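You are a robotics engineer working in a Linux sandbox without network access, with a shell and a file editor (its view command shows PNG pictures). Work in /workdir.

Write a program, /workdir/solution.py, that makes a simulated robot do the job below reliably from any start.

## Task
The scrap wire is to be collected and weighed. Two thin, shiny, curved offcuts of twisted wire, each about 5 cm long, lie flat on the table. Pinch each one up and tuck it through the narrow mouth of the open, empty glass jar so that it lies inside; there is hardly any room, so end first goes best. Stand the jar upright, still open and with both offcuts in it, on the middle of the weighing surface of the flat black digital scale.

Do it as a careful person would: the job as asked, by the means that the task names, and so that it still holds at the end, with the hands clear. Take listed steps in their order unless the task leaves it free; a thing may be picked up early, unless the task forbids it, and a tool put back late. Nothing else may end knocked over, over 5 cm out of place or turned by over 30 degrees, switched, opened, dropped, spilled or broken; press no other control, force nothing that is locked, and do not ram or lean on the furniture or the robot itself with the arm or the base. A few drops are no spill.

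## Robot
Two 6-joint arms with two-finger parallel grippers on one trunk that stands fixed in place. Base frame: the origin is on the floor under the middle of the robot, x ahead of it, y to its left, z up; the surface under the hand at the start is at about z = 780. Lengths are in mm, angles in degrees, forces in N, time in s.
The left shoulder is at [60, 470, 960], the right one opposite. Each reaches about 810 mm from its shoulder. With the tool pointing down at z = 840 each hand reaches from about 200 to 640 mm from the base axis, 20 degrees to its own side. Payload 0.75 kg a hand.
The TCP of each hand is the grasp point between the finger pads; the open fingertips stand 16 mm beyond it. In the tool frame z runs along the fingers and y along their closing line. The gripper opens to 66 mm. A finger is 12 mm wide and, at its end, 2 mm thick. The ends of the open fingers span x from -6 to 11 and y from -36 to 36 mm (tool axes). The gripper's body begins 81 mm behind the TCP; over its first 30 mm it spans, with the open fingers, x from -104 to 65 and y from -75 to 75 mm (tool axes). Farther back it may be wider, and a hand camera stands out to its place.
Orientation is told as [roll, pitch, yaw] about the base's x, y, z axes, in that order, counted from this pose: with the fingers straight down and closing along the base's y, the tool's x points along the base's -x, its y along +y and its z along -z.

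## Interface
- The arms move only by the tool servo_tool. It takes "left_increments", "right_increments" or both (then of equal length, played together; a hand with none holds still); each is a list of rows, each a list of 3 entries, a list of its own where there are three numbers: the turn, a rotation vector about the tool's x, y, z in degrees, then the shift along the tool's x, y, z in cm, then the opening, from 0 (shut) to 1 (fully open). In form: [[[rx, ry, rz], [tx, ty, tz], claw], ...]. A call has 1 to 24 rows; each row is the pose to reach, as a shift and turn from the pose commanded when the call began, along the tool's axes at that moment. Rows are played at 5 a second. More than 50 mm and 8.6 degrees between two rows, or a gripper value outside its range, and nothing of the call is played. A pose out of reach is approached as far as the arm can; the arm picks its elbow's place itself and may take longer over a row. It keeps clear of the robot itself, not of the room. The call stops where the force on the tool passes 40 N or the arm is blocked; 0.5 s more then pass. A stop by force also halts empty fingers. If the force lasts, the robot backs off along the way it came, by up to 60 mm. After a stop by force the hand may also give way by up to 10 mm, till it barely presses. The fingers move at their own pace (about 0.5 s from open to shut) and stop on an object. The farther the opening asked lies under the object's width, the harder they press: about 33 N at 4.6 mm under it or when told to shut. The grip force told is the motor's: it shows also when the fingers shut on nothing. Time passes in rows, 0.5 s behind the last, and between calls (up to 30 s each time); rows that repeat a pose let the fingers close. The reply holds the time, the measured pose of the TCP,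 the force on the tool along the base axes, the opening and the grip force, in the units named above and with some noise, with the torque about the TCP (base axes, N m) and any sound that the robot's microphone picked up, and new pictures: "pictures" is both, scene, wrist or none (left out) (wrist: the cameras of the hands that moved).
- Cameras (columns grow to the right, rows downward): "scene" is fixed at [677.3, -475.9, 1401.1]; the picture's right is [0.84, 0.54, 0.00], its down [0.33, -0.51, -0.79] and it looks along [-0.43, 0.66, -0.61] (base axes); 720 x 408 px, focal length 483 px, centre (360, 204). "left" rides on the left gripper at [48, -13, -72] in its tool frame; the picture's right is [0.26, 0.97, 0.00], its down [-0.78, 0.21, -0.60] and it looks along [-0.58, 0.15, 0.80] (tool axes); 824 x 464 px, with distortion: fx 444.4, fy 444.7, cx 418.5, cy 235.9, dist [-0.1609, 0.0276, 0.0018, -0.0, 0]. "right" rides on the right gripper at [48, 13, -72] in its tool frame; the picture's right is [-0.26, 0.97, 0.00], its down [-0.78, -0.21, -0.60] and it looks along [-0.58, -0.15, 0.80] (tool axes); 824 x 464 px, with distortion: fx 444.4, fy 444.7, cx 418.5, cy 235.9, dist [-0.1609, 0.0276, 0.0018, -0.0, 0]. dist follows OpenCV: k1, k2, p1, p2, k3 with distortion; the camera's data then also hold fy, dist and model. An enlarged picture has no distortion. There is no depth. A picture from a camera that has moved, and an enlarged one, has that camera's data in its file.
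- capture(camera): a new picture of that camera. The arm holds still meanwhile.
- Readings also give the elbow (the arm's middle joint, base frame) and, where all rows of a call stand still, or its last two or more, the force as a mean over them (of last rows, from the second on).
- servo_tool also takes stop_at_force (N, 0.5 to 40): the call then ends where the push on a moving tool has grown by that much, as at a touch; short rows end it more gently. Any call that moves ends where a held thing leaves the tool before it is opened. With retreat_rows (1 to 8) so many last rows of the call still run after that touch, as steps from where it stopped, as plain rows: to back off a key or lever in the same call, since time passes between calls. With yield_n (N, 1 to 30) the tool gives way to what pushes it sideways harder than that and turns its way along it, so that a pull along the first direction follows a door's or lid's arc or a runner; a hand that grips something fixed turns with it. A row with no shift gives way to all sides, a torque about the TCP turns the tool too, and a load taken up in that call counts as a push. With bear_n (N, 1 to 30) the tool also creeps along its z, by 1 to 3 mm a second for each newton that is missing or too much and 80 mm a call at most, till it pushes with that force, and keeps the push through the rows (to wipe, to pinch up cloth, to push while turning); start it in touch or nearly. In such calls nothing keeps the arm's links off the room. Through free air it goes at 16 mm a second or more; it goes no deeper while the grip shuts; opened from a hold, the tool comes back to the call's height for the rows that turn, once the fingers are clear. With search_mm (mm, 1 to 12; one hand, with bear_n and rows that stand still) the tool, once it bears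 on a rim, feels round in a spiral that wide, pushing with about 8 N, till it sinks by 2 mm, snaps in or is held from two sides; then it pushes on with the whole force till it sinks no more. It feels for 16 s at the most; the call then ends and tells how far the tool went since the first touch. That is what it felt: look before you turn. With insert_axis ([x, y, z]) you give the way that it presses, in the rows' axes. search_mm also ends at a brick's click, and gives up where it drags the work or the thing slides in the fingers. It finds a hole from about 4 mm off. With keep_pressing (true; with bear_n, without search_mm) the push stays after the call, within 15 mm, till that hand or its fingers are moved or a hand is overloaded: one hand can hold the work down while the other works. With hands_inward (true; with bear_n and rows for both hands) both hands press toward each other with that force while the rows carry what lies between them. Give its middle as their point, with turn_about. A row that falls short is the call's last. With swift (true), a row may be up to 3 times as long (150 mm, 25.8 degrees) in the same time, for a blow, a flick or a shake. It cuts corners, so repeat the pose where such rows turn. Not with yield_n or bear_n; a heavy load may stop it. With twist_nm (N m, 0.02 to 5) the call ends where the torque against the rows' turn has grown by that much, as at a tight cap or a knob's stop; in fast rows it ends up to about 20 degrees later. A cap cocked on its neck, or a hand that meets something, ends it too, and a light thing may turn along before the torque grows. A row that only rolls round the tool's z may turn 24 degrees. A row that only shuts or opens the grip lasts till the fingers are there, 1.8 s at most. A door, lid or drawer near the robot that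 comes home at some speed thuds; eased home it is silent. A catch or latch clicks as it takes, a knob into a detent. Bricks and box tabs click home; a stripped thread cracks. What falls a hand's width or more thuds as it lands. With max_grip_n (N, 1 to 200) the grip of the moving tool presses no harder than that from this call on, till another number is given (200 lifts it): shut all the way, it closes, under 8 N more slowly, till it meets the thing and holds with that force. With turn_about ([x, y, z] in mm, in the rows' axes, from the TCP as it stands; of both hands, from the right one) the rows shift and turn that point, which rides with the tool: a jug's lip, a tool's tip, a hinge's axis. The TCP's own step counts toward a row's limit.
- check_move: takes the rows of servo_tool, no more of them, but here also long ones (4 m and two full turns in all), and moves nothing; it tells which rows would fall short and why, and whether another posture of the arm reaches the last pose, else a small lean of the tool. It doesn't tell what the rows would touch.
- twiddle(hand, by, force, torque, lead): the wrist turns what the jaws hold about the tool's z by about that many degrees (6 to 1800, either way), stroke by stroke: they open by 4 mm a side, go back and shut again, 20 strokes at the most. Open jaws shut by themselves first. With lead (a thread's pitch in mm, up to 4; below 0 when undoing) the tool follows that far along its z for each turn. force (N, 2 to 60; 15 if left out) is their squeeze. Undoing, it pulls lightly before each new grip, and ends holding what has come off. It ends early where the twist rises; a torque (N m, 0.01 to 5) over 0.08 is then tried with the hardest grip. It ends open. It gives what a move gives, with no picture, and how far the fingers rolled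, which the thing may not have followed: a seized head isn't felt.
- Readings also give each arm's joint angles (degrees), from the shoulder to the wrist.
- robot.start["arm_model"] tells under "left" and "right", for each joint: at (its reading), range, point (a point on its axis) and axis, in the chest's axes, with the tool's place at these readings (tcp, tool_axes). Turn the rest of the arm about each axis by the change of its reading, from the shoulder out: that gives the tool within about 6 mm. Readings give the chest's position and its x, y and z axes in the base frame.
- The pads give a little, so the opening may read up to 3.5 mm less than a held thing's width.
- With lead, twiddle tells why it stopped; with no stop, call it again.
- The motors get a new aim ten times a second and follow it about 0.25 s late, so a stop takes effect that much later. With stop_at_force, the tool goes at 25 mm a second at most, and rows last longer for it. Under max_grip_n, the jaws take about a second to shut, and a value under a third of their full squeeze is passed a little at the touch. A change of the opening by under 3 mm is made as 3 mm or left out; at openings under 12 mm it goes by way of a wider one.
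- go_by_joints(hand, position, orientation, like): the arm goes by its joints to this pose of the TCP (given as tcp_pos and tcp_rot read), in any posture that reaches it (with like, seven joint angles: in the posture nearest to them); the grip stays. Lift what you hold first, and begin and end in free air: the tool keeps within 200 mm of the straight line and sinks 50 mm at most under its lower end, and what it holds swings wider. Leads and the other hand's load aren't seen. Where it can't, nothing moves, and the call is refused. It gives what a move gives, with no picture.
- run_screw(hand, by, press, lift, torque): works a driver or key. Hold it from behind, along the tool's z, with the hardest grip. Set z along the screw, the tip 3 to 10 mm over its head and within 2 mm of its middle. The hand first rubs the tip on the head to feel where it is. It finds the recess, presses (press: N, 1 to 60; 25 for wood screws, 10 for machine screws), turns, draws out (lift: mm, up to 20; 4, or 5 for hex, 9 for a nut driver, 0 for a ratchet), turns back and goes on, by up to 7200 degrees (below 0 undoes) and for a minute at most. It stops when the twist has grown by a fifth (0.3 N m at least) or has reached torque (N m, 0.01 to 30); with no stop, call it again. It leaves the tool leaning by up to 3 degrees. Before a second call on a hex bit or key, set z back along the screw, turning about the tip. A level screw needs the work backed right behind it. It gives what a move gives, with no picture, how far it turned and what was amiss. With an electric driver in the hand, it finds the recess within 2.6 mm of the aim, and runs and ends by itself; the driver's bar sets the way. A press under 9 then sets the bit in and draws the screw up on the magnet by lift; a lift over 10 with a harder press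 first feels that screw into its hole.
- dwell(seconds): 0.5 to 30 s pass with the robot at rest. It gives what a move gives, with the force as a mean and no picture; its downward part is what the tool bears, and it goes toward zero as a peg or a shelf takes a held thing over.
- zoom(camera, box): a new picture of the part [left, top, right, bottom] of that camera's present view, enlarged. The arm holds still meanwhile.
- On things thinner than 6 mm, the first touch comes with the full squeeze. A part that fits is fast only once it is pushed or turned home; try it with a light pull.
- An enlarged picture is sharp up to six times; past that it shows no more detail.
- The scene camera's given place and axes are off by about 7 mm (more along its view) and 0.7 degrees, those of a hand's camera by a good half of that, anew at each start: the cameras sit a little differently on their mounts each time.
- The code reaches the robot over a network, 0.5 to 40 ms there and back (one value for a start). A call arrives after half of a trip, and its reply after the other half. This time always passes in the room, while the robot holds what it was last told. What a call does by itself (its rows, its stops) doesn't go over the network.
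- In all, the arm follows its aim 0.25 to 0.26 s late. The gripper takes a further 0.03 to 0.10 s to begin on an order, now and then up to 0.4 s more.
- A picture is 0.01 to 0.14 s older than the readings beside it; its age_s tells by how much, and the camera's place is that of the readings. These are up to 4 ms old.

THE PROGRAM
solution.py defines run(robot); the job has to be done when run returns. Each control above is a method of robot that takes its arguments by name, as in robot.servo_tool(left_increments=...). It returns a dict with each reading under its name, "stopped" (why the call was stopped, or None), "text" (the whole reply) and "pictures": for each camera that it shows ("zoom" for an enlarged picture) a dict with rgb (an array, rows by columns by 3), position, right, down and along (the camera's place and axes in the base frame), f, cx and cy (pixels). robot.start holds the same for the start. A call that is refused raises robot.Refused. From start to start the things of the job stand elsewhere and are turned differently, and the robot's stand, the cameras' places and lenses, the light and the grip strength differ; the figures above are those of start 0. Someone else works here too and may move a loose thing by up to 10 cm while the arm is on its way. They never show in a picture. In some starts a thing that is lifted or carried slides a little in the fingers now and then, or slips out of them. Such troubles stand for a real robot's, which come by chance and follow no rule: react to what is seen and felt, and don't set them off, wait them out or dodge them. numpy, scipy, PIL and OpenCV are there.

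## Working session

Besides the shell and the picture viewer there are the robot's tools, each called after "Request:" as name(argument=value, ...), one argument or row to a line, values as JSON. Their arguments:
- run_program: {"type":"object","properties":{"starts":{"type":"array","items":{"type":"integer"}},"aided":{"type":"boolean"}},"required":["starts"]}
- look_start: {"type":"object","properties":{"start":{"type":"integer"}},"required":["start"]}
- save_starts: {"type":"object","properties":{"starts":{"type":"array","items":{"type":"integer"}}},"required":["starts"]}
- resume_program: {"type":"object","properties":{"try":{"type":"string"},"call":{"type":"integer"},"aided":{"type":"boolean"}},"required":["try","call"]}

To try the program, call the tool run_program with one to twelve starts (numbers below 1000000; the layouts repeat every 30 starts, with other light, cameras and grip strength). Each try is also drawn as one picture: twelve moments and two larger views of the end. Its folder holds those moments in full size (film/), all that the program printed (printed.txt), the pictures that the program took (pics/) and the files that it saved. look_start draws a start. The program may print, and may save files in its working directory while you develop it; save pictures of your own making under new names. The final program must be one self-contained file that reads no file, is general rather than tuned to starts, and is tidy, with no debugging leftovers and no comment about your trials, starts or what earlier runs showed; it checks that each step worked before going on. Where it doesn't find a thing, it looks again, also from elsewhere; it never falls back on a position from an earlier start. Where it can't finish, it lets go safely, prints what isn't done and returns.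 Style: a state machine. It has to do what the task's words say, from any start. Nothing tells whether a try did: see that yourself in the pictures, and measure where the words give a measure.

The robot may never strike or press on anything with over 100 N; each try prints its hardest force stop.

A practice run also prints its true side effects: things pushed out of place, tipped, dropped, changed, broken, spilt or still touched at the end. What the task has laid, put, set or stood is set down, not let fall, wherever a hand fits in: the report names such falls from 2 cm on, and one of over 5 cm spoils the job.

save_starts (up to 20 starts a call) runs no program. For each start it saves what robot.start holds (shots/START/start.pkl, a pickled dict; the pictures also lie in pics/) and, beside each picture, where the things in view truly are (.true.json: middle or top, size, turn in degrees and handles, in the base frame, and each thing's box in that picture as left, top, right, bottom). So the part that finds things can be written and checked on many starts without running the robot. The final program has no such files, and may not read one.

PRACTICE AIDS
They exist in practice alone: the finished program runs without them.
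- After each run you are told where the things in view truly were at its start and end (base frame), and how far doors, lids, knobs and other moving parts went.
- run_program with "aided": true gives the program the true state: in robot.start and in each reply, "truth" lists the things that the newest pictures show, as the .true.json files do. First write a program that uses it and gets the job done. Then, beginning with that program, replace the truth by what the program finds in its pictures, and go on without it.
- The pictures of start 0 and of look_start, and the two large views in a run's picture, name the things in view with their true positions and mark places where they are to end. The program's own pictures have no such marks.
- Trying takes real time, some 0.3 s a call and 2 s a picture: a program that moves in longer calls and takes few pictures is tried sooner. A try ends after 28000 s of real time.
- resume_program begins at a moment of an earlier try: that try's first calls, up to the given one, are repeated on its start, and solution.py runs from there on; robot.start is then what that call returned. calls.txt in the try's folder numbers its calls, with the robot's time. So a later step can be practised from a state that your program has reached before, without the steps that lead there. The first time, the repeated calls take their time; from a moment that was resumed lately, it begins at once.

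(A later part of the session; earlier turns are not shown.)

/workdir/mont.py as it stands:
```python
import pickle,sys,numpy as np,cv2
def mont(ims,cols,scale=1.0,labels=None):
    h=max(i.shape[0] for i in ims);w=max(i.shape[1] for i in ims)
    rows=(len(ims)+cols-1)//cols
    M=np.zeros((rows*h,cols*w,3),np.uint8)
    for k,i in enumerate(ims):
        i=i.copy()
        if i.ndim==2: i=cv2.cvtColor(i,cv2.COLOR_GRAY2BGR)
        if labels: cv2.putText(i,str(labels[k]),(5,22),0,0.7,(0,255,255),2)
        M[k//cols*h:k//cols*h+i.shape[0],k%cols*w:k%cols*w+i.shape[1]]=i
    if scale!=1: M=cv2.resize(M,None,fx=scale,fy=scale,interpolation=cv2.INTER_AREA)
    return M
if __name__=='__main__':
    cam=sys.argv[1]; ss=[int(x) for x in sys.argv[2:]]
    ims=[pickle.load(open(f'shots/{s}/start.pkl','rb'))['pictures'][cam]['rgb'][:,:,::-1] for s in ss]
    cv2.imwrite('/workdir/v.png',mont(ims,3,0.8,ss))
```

View /workdir/v1.png

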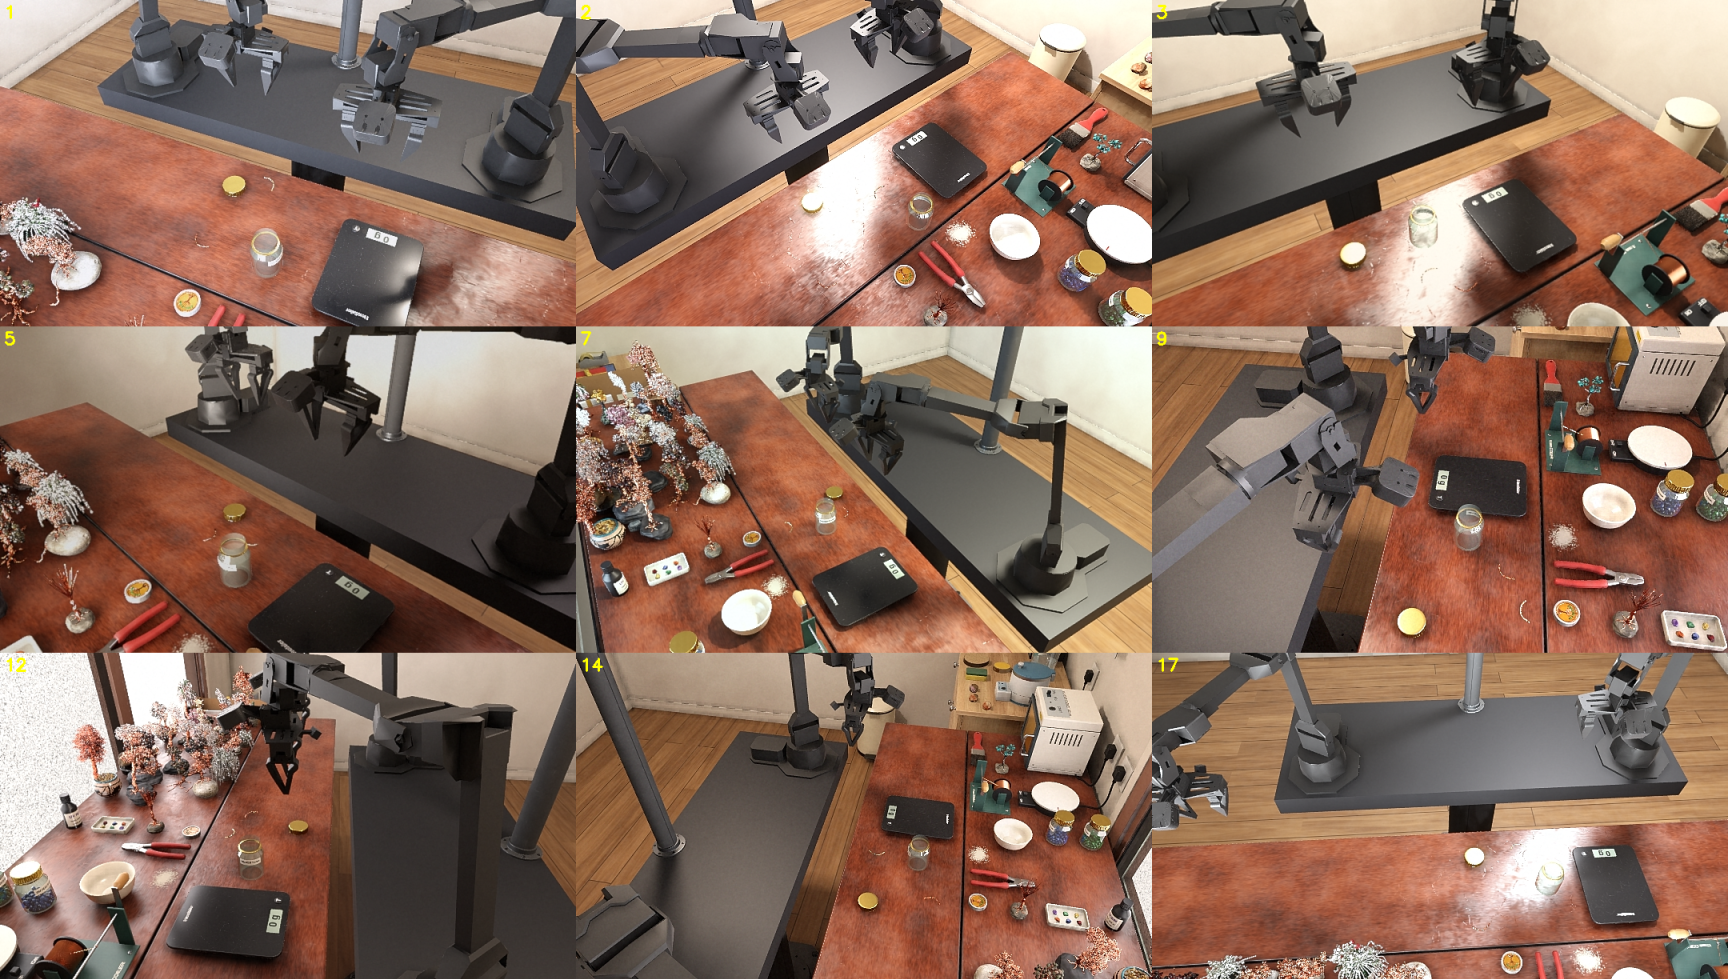

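View /workdir/v.png

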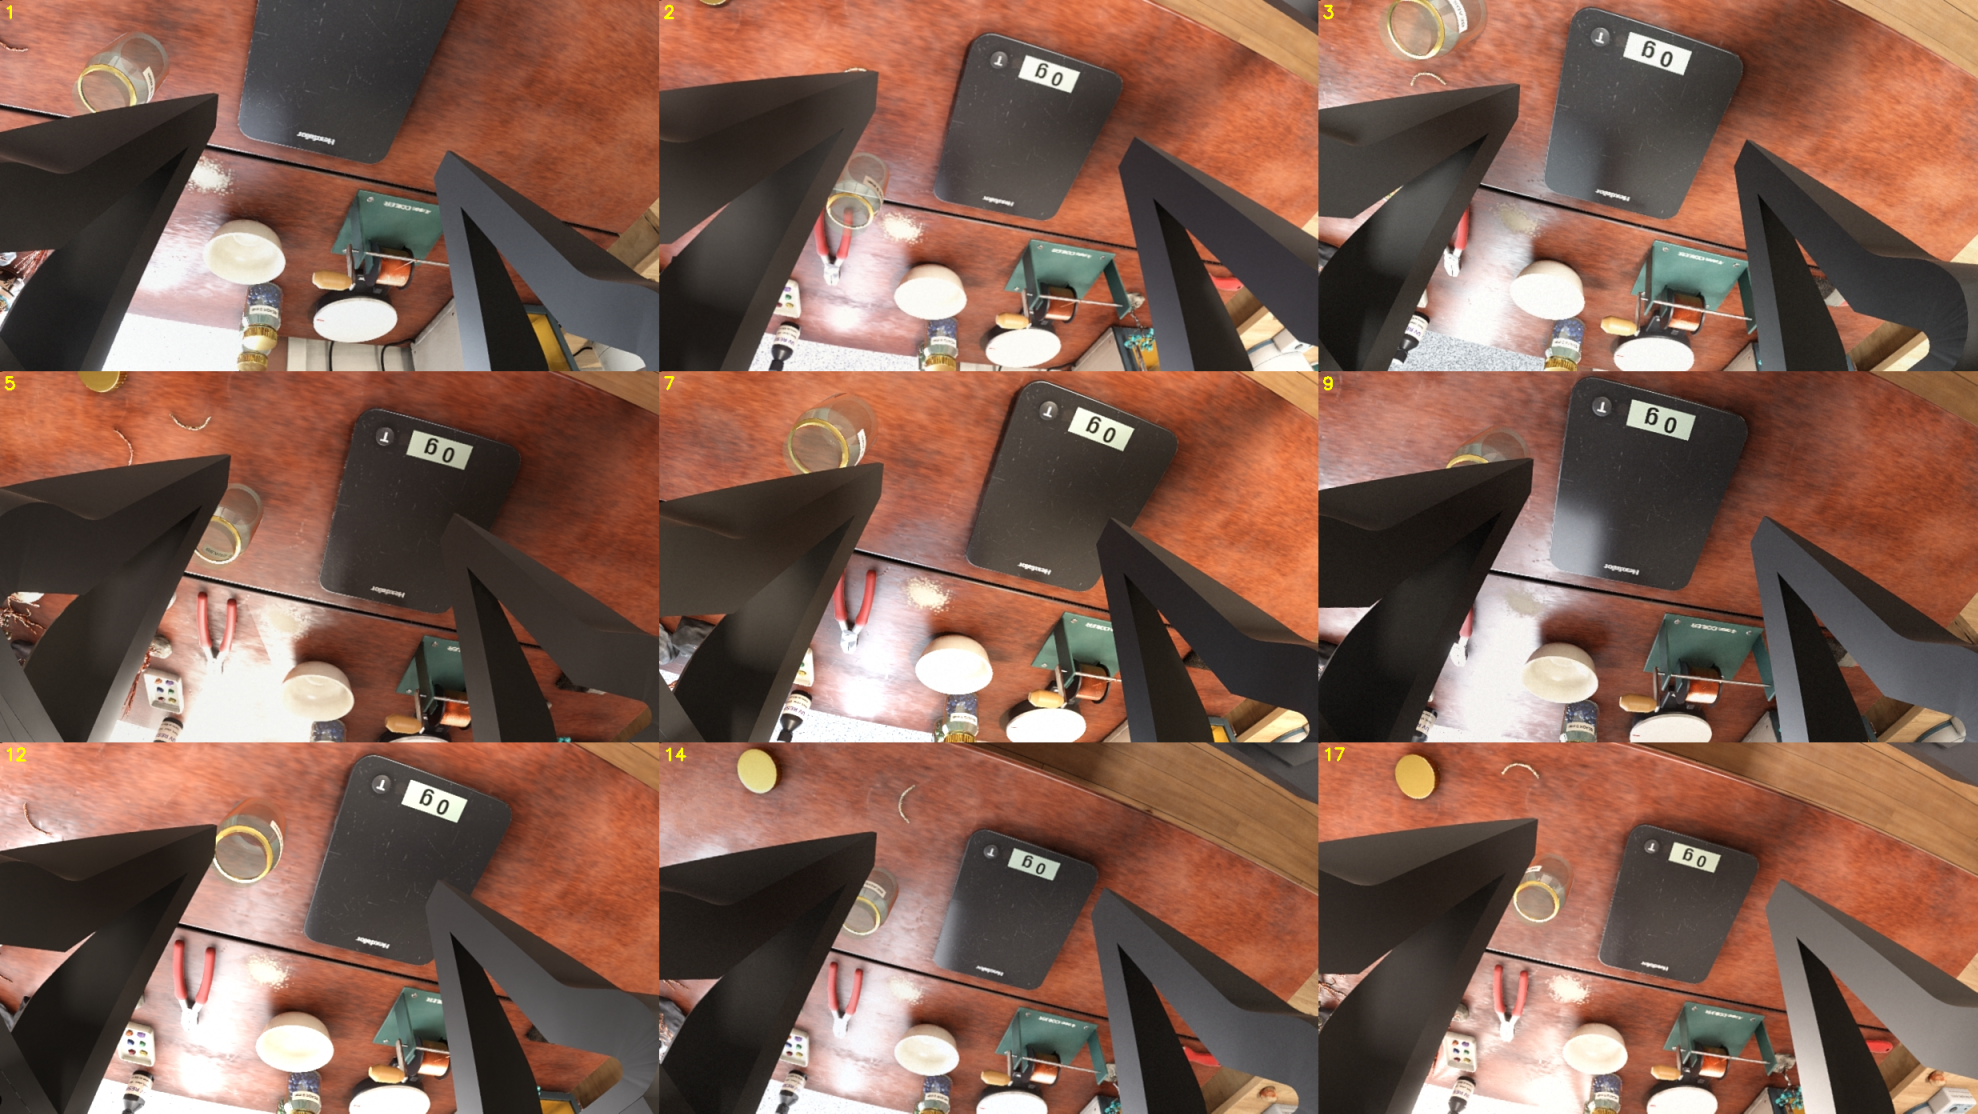

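```bash
mkdir -p /workdir/dev; cd /workdir; cat > dev/base0.py <<'E'
import numpy as np, cv2, pickle, time
from scipy.spatial.transform import Rotation as Rot
R0=np.diag([-1.,1,-1])
def rot_of(rpy): return Rot.from_euler('xyz',rpy,degrees=True).as_matrix()@R0
def rpy_of(R): return Rot.from_matrix(R@R0.T).as_euler('xyz',degrees=True)
def rv(v): return Rot.from_rotvec(np.asarray(v,float),degrees=True).as_matrix()
def tool(head,tilt,roll=0):
    "tool leaning by tilt so that it points towards heading; roll about its z"
    return rv([0,0,head])@rv([0,-tilt,0])@R0@rv([0,0,roll])
LOG=[]
class Arm:
    def __init__(s,robot,side):
        s.r=robot;s.side=side;s.take(robot.start);s.cp=s.p.copy();s.cR=s.R.copy();s.claw=1.0
    def take(s,d):
        s.d=d
        if s.side+'_tcp_pos' in d:
            s.p=np.array(d[s.side+'_tcp_pos']);s.R=rot_of(d[s.side+'_tcp_rot']);s.q=np.array(d[s.side+'_joint angles']);s.F=np.array(d[s.side+'_ft_force']);s.gap=d[s.side+'_finger_gap']
    def move(s,p=None,R=None,claw=None,hold=0,step=40,tag='',**kw):
        p=s.cp if p is None else np.array(p,float);R=s.cR if R is None else R
        if claw is not None:s.claw=claw
        w=Rot.from_matrix(s.cR.T@R).as_rotvec(degrees=True)
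        n=max(1,int(np.ceil(max(np.linalg.norm(p-s.cp)/step,np.linalg.norm(w)/8))))
        P=[(s.cp+(p-s.cp)*k/n,s.cR@rv(w*k/n)) for k in range(1,n+1)]+[(p,R)]*hold
        while P:
            part,P=P[:20],P[20:]
            rows=[[Rot.from_matrix(s.cR.T@b).as_rotvec(degrees=True).tolist(),(s.cR.T@(a-s.cp)/10).tolist(),s.claw] for a,b in part]
            k=dict(kw)
            if P:k.pop('pictures',None)
            d=s.r.servo_tool(**{s.side+'_increments':rows},**k)
            s.cp,s.cR=part[-1];s.take(d)
            if d['stopped']:break
        LOG.append(dict(tag=tag,side=s.side,cp=s.cp,cR=s.cR,d=d))
        print(tag,s.side,'t',d['time_s'],'cmd',s.cp.round(1),'err',(s.p-s.cp).round(1),'rerr',Rot.from_matrix(s.R@s.cR.T).as_rotvec(degrees=True).round(1),'F',s.F,'gap',s.gap,'q',s.q,d['stopped'])
        return d
def note(tag,d):
    LOG.append(dict(tag=tag,d=d));return d
def dump(): pickle.dump(LOG,open('log.pkl','wb'))
E
cat > dev/e1.py <<'E'
def run(robot):
    L=Arm(robot,'left');Rr=Arm(robot,'right')
    note('start',robot.start)
    print([m for m in dir(robot) if not m.startswith('_')])
    d=L.move(claw=0,pictures='wrist',tag='shut');print(d['text']);print(d.keys())
    L.move(claw=0.3,pictures='wrist',tag='c0.3')
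    L.move(claw=0.6,pictures='wrist',tag='c0.6')
    Rr.move(claw=0,pictures='wrist',tag='shut')
    Rr.move([330,-300,1050],tool(30,0),claw=1,tag='away')
    L.move([400,230,1000],tool(-30,0),claw=1,pictures='wrist',tag='a')
    L.move([450,150,950],tool(-40,0),pictures='wrist',tag='b')
    L.move([490,120,920],tool(-40,0),pictures='both',tag='c')
    for k in range(3):
        L.move(L.cp+[2,0,0],tag='x+2')
    for k in range(6):
        L.move(L.cp+[-2,0,0],tag='x-2')
    for k in range(6):
        L.move(L.cp+[0,0,2],tag='z+2')
    for k in range(6):
        L.move(L.cp+[0,0,-2],tag='z-2')
    L.move([470,140,900],tool(-40,40),pictures='both',tag='d')
    d=note('zoom',robot.zoom(camera='left',box=[300,100,560,300]));print(d['text'],d.keys(),{k:(v if k!='rgb' else v.shape) for k,v in d['pictures']['zoom'].items()})
    L.move([440,160,860],tool(-40,55),pictures='both',tag='e')
    L.move([400,150,950],tool(-40,0),tag='up')
    L.move([340,45,860],tool(-50,0),pictures='both',tag='w')
    L.move([340,45,820],tool(-50,0),pictures='both',tag='w2')
    d=note('cap',robot.capture(camera='left'));print(d['text'],d.keys())
    dump()
E
cat dev/base0.py dev/e1.py > solution.py
```

```text
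(no output)
```

Request:
run_program(
  starts=[0],
  aided=true,
)

```text
start 0: the program ran to its end; ended at 33 s after 36 calls; force stops 0; side effects: none; picture: runs/003_start0/film.png
truly, at the start (base frame, mm): twisted copper offcut middle [507.0, -66.0, 781.0], turned -25.0 degrees; empty bead jar middle [509.0, 105.0, 826.0], turned 4.0 degrees; twisted brass offcut middle [340.0, 38.0, 781.0], turned 6.0 degrees; bead scale pan top [438.0, 250.0, 798.0], turned -90.0 degrees; lid of the empty bead jar middle [320.0, -100.0, 787.0], turned -90.0 degrees; bead scale tare button middle [334.0, 195.0, 799.0], slid to -0.0 (shut 0.0, open 2.0); bead scale middle [420.0, 250.0, 789.0], turned -90.0 degrees; coiler crank middle [605.0, 312.0, 899.0], turned to 0.0 degrees (shut 0.0, open 360.0); tree pendant in its resin mould middle [605.0, -45.0, 786.0], turned -90.0 degrees
truly, at the end (base frame, mm): twisted copper offcut middle [507.0, -66.0, 781.0], turned -25.0 degrees; empty bead jar middle [509.0, 105.0, 826.0], turned 4.0 degrees; twisted brass offcut middle [340.0, 38.0, 781.0], turned 6.0 degrees; bead scale pan top [438.0, 250.0, 798.0], turned -90.0 degrees; lid of the empty bead jar middle [320.0, -100.0, 787.0], turned -90.0 degrees; bead scale middle [420.0, 250.0, 789.0], turned -90.0 degrees; tree pendant in its resin mould middle [605.0, -45.0, 786.0], turned -90.0 degrees; pliers middle [671.0, 32.0, 788.0], turned 0.0 degrees; trailing bead plant middle [603.0, -397.0, 837.0], turned -90.0 degrees; half-twisted copper tree middle [710.0, -55.0, 845.0], turned -90.0 degrees; coiler crank middle [605.0, 312.0, 899.0], turned to 0.0 degrees (shut 0.0, open 360.0); bead dish middle [700.0, 200.0, 806.0], turned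 -90.0 degrees; lacy copper tree middle [651.0, -289.0, 846.0], turned -90.0 degrees; flat copper tree middle [608.0, -511.0, 821.0], turned -90.0 degrees; mixed chip tree middle [710.0, -417.0, 843.0], turned -90.0 degrees; olive pebble tree middle [738.0, -316.0, 850.0], turned -90.0 degrees
truly, parts that move: bead scale tare button slides from 0 (shut) to 2 (open) mm: -0 at the start, -0 to -0 on the way, -0 at the end; coiler crank turns from 0 (shut) to 360 (open) degrees: 0 at the start, 0 to 0 on the way, 0 at the end; coiler reel turns from 0 (shut) to 360 (open) degrees: 0 at the start, 0 to 0 on the way, 0 at the end
9  0.3 88.7 -0.6] None
z+2 left t 21.1 cmd [484. 120. 930.] err [ -1.5   1.7 -21.9] rerr [1.4 2.1 0. ] F [-0.5  0.9 -8.9] gap 65.9 q [39.4 46.   0.  47.5  0.3 89.1 -0.6] None
z+2 left t 21.8 cmd [484. 120. 932.] err [ -1.4   1.6 -21.1] rerr [1.3 2.  0. ] F [-0.6  0.5 -9.2] gap 65.9 q [39.4 45.9  0.  47.   0.3 89.6 -0.6] None
z-2 left t 22.6 cmd [484. 120. 930.] err [ -1.3   1.5 -18.7] rerr [1.3 2.  0. ] F [ 8.1 -5.4 -3.6] gap 65.9 q [39.4 45.9  0.  46.9  0.3 89.6 -0.6] None
z-2 left t 23.3 cmd [484. 120. 928.] err [ -0.1   0.8 -17.9] rerr [1.1 1.7 0. ] F [ 22.5 -19.    0.7] gap 65.9 q [39.4 45.9  0.  47.2  0.3 89.  -0.6] None
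z-2 left t 24.1 cmd [484. 120. 926.] err [  0.    0.7 -15.7] rerr [1.1 1.7 0. ] F [ 14.6 -12.2  -0.2] gap 65.9 q [39.4 45.9  0.  47.2  0.3 88.9 -0.6] None
z-2 left t 24.8 cmd [484. 120. 924.] err [  0.6  -0.2 -13.6] rerr [0.8 1.4 0. ] F [ 21.2 -17.5   2.4] gap 65.9 q [39.4 45.8  0.  47.3  0.3 88.6 -0.6] None
z-2 left t 25.5 cmd [484. 120. 922.] err [  0.1   0.1 -14.9] rerr [0.9 1.5 0. ] F [ 23.5 -18.6   2.6] gap 65.9 q [39.4 45.8  0.  47.9  0.3 88.  -0.6] None
z-2 left t 26.3 cmd [484. 120. 920.] err [  0.    0.2 -14.3] rerr [0.9 1.5 0. ] F [ 22.9 -18.4   2.3] gap 65.9 q [39.4 45.8  0.  48.2  0.3 87.7 -0.6] None
d left t 28.0 cmd [470. 140. 900.] err [ -1.6  -1.5 -13.6] rerr [ 1.2  1.5 -0.3] F [ 12.4 -13.3  -5.3] gap 65.9 q [ 38.7  20.4   0.  105.6   3.6  16.   -4.7] None
2.23 times; it has an f, cx and cy of its own dict_keys(['stopped', 'text', '2.23 times; it has an f, cx and cy of its own', 'truth', 'pictures']) {'position': array([397.5, 183.3, 914.1]), 'right': array([ 0.4699,  0.8683, -0.1592]), 'down': array([0.3174, 0.0021, 0.9483]), 'along': array([ 0.8237, -0.4962, -0.2746]), 'f': 992.5, 'cx': 384.6, 'cy': 314.1, 'age_s': 0.039, 'rgb': (460, 824, 3)}
e left t 28.9 cmd [440. 160. 860.] err [ 17.  -12.5  13.1] rerr [7.1 8.6 0.1] F [ 12.6 -10.5  -6.5] gap 65.9 q [ 38.7  19.3   0.  114.1  16.1   3.1 -16.9] None
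up left t 30.9 cmd [400. 150. 950.] err [ 31.1 -21.4  29.1] rerr [5.5 6.7 0.2] F [-18.2  18.1  -7.5] gap 65.9 q [ 42.4  39.    0.   46.9   0.5 102.8   2.6] None
w left t 32.3 cmd [340.  45. 860.] err [20.2 -8.7 28.6] rerr [6.4 7.1 0.1] F [-15.9  21.6  -1.1] gap 65.9 q [54.5 47.6  0.  48.7  2.  93.1  4.5] None
w2 left t 33.0 cmd [340.  45. 820.] err [17.4 -8.1 32.4] rerr [5.8 6.5 0.1] F [ 2.3 -2.8  4.9] gap 65.9 q [54.7 47.9  0.  55.   2.  85.6  4.5] None
taken dict_keys(['stopped', 'text', 'taken', 'truth', 'pictures'])
```

```bash
cd /workdir; ls runs/003_start0 runs/003_start0/pics | head -70 | tr '\n' ' '; cut -c1-260 runs/003_start0/printed.txt | head -48; head -5 runs/003_start0/calls.txt | cut -c1-200
```

```text
runs/003_start0: calls.txt film film.png log.pkl pics printed.txt solution.py  runs/003_start0/pics: 000_left.json 000_left.png 000_right.json 000_right.png 000_scene.json 000_scene.png 001_left.json 001_left.png 002_left.json 002_left.png 003_left.json 003_left.png 004_right.json 004_right.png 007_left.json 007_left.png 008_left.json 008_left.png 009_left.json 009_left.png 009_scene.json 009_scene.png 034_left.json 034_left.png 034_scene.json 034_scene.png 035_zoom.json 035_zoom.png 036_left.json 036_left.png 036_scene.json 036_scene.png 038_left.json 038_left.png 038_scene.json 038_scene.png 039_left.json 039_left.png 039_scene.json 039_scene.png 040_left.json 040_left.png ['Refused', 'start']
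shut left t 1.2 cmd [ 304.8  180.9 1120.5] err [-0.3 -0.1  0.1] rerr [0. 0. 0.] F [-4.1  4.  -5.3] gap 0.0 q [ 49.7   5.6   0.   71.3   0.2 103.7  49.6] None
time_s: 1.2
left_tcp_pos: [304.5, 180.8, 1120.6]
left_tcp_rot: [0.4, 0.5, -0.1]
left_ft_force: [-4.1, 4.0, -5.3]
left_mean force: [-3.67, 3.68, -4.89]
left_ft_torque: [-0.19, -0.31, 0.02]
left_finger_gap: 0.0
left_finger_force: 25.7
left_joint angles: [49.7, 5.6, 0.0, 71.3, 0.2, 103.7, 49.6]
left_elbow: [116.9, 402.1, 1253.0]
right_tcp_pos: [284.1, -57.7, 1058.3]
right_tcp_rot: [-0.5, 0.3, 0.0]
right_ft_force: [-3.8, -7.4, -5.1]
right_mean force: [-3.54, -6.49, -4.6]
right_ft_torque: [0.37, -0.2, 0.01]
right_finger_gap: 65.9
right_finger_force: 0.1
right_joint angles: [61.5, 23.7, 0.0, 57.2, 0.0, 99.7, 61.4]
right_elbow: [144.0, -315.8, 1210.9]
left joints allow a turn about the tool's z of: [220.0, -120.0]
chest position: [-0.0, 0.1, 960.0]
chest axes: [[1.0, 0.0, 0.0], [0.0, 1.0, 0.0], [0.0, 0.0, 1.0]]
dict_keys(['stopped', 'text', 'time_s', 'left_tcp_pos', 'left_tcp_rot', 'left_ft_force', 'left_mean force', 'left_ft_torque', 'left_finger_gap', 'left_finger_force', 'left_joint angles', 'left_elbow', 'right_tcp_pos', 'right_tcp_rot', 'right_ft_force', 'right_
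c0.3 left t 2.5 cmd [ 304.8  180.9 1120.5] err [-0.4 -0.1  0.2] rerr [0.  0.1 0. ] F [-5.   4.3 -6.5] gap 19.9 q [ 49.7   5.6   0.   71.3   0.2 103.8  49.6] None
c0.6 left t 3.7 cmd [ 304.8  180.9 1120.5] err [-0.4 -0.2  0.4] rerr [0.  0.1 0. ] F [-4.4  5.2 -5.6] gap 39.9 q [ 49.7   5.6   0.   71.3   0.3 103.8  49.6] None
shut right t 4.9 cmd [ 284.1  -57.8 1058.1] err [-0.2  0.1  1.5] rerr [0. 0. 0.] F [ -7.7 -14.7  -9.4] gap 0.0 q [ 61.5  23.8   0.   56.9   0.  100.   61.4] None
away right t 6.8 cmd [ 330. -300. 1050.] err [ 1.2  2.6 -2.6] rerr [0.2 0.7 0.1] F [11.4  8.2  4.1] gap 65.9 q [ 32.2  -6.7   0.  100.1   0.5  87.1   2. ] None
a left t 8.4 cmd [ 400.  230. 1000.] err [-2.  -1.   8.6] rerr [-0.8 -0.4  0.2] F [ 1.1 -2.1  6.9] gap 65.9 q [35.3 10.7  0.  86.1  0.4 82.4  5.4] None
b left t 9.5 cmd [450. 150. 950.] err [-3.8  2.5  4.3] rerr [-0.  -0.   0.6] F [-15.9  13.8  -4.5] gap 65.9 q [39.4 30.1  0.  66.7  0.  83.2 -0.1] None
c left t 10.5 cmd [490. 120. 920.] err [-3.3 -0.5  3.5] rerr [-0.2  0.1  0. ] F [-22.2  17.1  -4.5] gap 65.9 q [39.3 44.3  0.  47.5  0.2 88.2 -0.7] None
x+2 left t 11.4 cmd [492. 120. 920.] err [-1.3 -1.6  3.9] rerr [-0.2  0.1 -0. ] F [-20.6  16.5  -3.6] gap 65.9 q [39.1 45.5  0.  45.2  0.2 89.2 -0.9] None
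x+2 left t 12.2 cmd [494. 120. 920.] err [-2.1 -1.4  3.3] rerr [-0.2  0.1 -0. ] F [-23.4  17.9  -5. ] gap 65.9 q [39.  45.8  0.  44.8  0.2 89.3 -1. ] None
x+2 left t 12.9 cmd [496. 120. 920.] err [-2.3 -1.6  2.8] rerr [-0.2  0.1 -0. ] F [-24.5  19.1  -5.1] gap 65.9 q [39.  46.3  0.  44.   0.2 89.7 -1.1] None
x-2 left t 13.7 cmd [494. 120. 920.] err [-0.3 -1.5  2.3] rerr [-0.2  0.1  0. ] F [ 8.3 -7.2  6.1] gap 65.9 q [38.9 46.3  0.  44.   0.2 89.6 -1.1] None
x-2 left t 14.4 cmd [492. 120. 920.] err [ 0.9 -0.7 -0.1] rerr [-0.   0.3  0. ] F [10.2 -8.5  5.2] gap 65.9 q [38.9 46.3  0.  44.5  0.2 89.5 -1.1] None
x-2 left t 15.1 cmd [490. 120. 920.] err [ 0.7  0.8 -6.9] rerr [0.3 0.9 0. ] F [ 16.2 -14.1   4.2] gap 65.9 q [38.9 46.3  0.  45.8  0.2 88.8 -1.1] None
x-2 left t 15.9 cmd [488. 120. 920.] err [  1.4   1.2 -10.7] rerr [0.6 1.2 0.1] F [ 20.3 -15.8   2.1] gap 65.9 q [39.  46.3  0.  46.6  0.2 88.4 -1. ] None
x-2 left t 16.6 cmd [486. 120. 920.] err [  0.4   1.2 -15.8] rerr [0.9 1.6 0.1] F [ 24.6 -19.3   1.9] gap 65.9 q [39.2 46.3  0.  47.6  0.3 88.  -0.8] None
x-2 left t 17.4 cmd [484. 120. 920.] err [  0.5   1.2 -18.3] rerr [1.2 1.9 0.1] F [ 26.8 -21.    0.8] gap 65.9 q [39.3 46.2  0.  48.2  0.3 87.8 -0.7] None
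z+2 left t 18.1 cmd [484. 120. 922.] err [ -0.2   0.7 -19.6] rerr [1.1 1.8 0.1] F [ 22.2 -16.9  -1.3] gap 65.9 q [39.4 46.1  0.  48.2  0.3 87.8 -0.6] None
z+2 left t 18.9 cmd [484. 120. 924.] err [ -1.    1.4 -21.2] rerr [1.3 2.  0. ] F [ 2.2 -2.3 -7.3] gap 65.9 q [39.4 46.1  0.  48.2  0.3 88.1 -0.6] None
z+2 left t 19.6 cmd [484. 120. 926.] err [ -1.4   1.5 -22.6] rerr [1.4 2.1 0. ] F [ 0.8 -0.1 -8.2] gap 65.9 q [39.4 46.1  0.  48.2  0.3 88.3 -0.6] None
z+2 left t 20.3 cmd [484. 120. 928.] err [ -1.3   1.7 -22.1] rerr [1.4 2.1 0. ] F [-0.9  0.7 -9.1] gap 65.9 q [39.4 46.   0.  47.9  0.3 88.7 -0.6] None
z+2 left t 21.1 cmd [484. 120. 930.] err [ -1.5   1.7 -21.9] rerr [1.4 2.1 0. ] F [-0.5  0.9 -8.9] gap 65.9 q [39.4 46.   0.  47.5  0.3 89.1 -0.6] None
z+2 left t 21.8 cmd [484. 120. 932.] err [ -1.4   1.6 -21.1] rerr [1.3 2.  0. ] F [-0.6  0.5 -9.2] gap 65.9 q [39.4 45.9  0.  47.   0.3 89.6 -0.6] None
z-2 left t 22.6 cmd [484. 120. 930.] err [ -1.3   1.5 -18.7] rerr [1.3 2.  0. ] F [ 8.1 -5.4 -3.6] gap 65.9 q [39.4 45.9  0.  46.9  0.3 89.6 -0.6] None
1 1.2 s servo_tool
2 2.5 s servo_tool
3 3.7 s servo_tool
4 4.9 s servo_tool
5 6.8 s servo_tool
```

View /workdir/runs/003_start0/film.png

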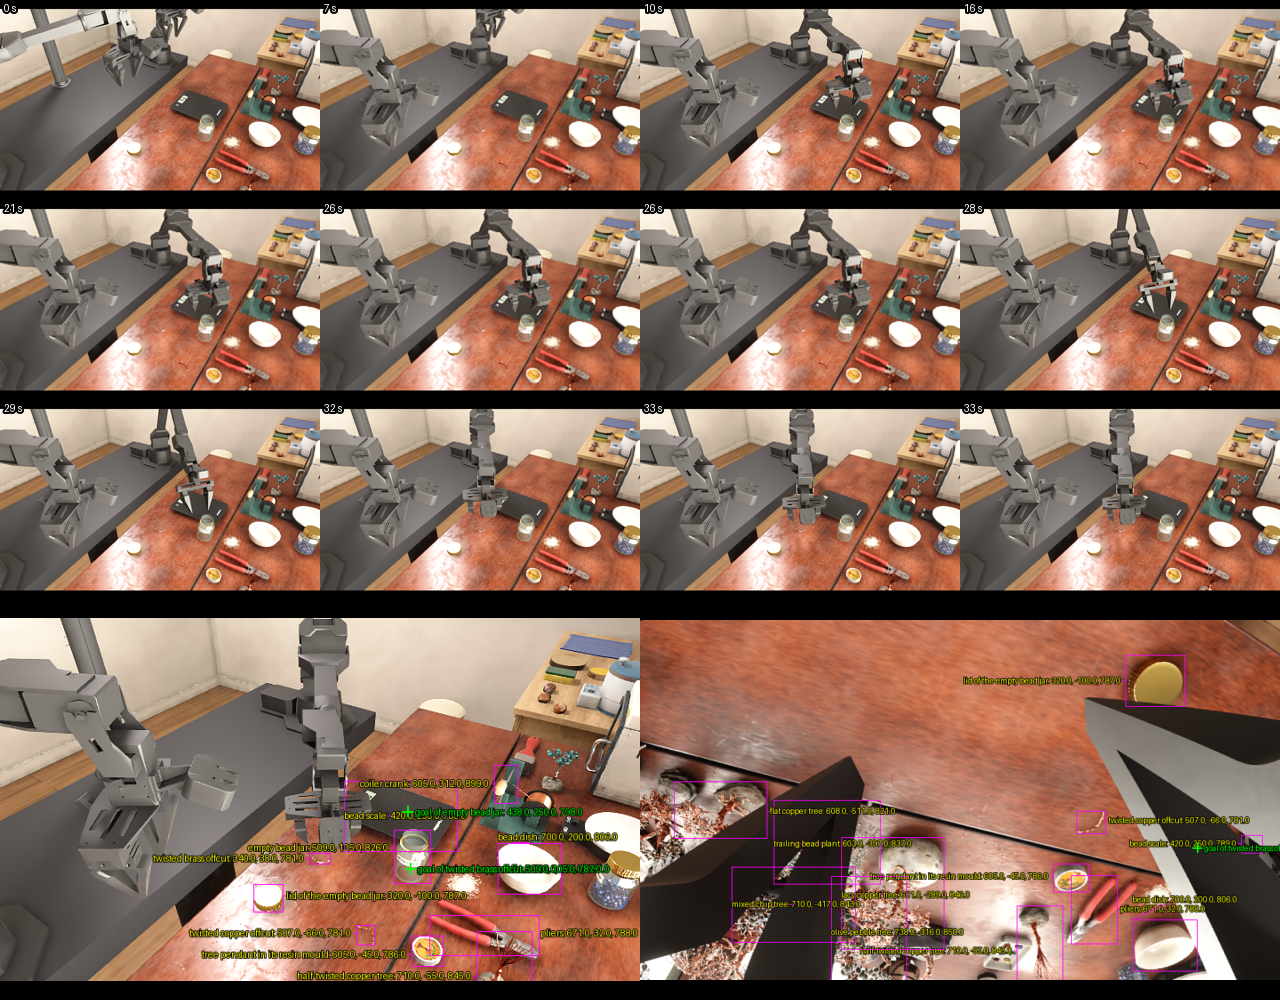

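```bash
cd /workdir; cat > dev/show.py <<'E'
import pickle,sys,numpy as np,cv2
sys.path.insert(0,'/workdir')
from mont import mont
def load(run): return pickle.load(open(f'/workdir/runs/{run}/log.pkl','rb'))
E
python3 - <<'E'
import sys; sys.path.insert(0,'dev')
from show import *
L=load('003_start0')
for e in L:
    if e['tag'] in('e','up','d'):
        print(e['tag'],[l for l in e['d']['text'].split('\n') if not l.startswith(('right_','chest','left_f','left_el'))])
ims=[];lab=[]
for e in L:
    for c,p in e['d'].get('pictures',{}).items():
        if c!='scene' and e['tag'] in ('shut','c0.3','c','d','zoom','e','w2'):
            ims.append(p['rgb'][:,:,::-1]);lab.append(e['tag']+c)
cv2.imwrite('v.png',mont(ims,2,1,lab))
E
```

```text
d ['time_s: 28.0', 'left_tcp_pos: [468.4, 138.5, 886.4]', 'left_tcp_rot: [-0.1, -38.1, -40.2]', 'left_joint angles: [38.7, 20.4, 0.0, 105.6, 3.6, 16.0, -4.7]', "left joints allow a turn about the tool's z of: [170.0, -180.0]"]
e ['time_s: 28.9', 'left_tcp_pos: [457.0, 147.5, 873.1]', 'left_tcp_rot: [-0.1, -43.8, -39.8]', 'left_joint angles: [38.7, 19.3, 0.0, 114.1, 16.1, 3.1, -16.9]', "left hand out of reach, approached as far as the arm can: row 1 (row 1: the arm can't take that pose from this posture; short by 7.0 mm and 2.0 degrees)", "left joints allow a turn about the tool's z of: [170.0, -230.0]"]
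up ['time_s: 30.9', 'left_tcp_pos: [431.1, 128.6, 979.1]', 'left_tcp_rot: [-0.1, 8.7, -39.8]', 'left_joint angles: [42.4, 39.0, 0.0, 46.9, 0.5, 102.8, 2.6]', "left joints allow a turn about the tool's z of: [170.0, -170.0]"]
```

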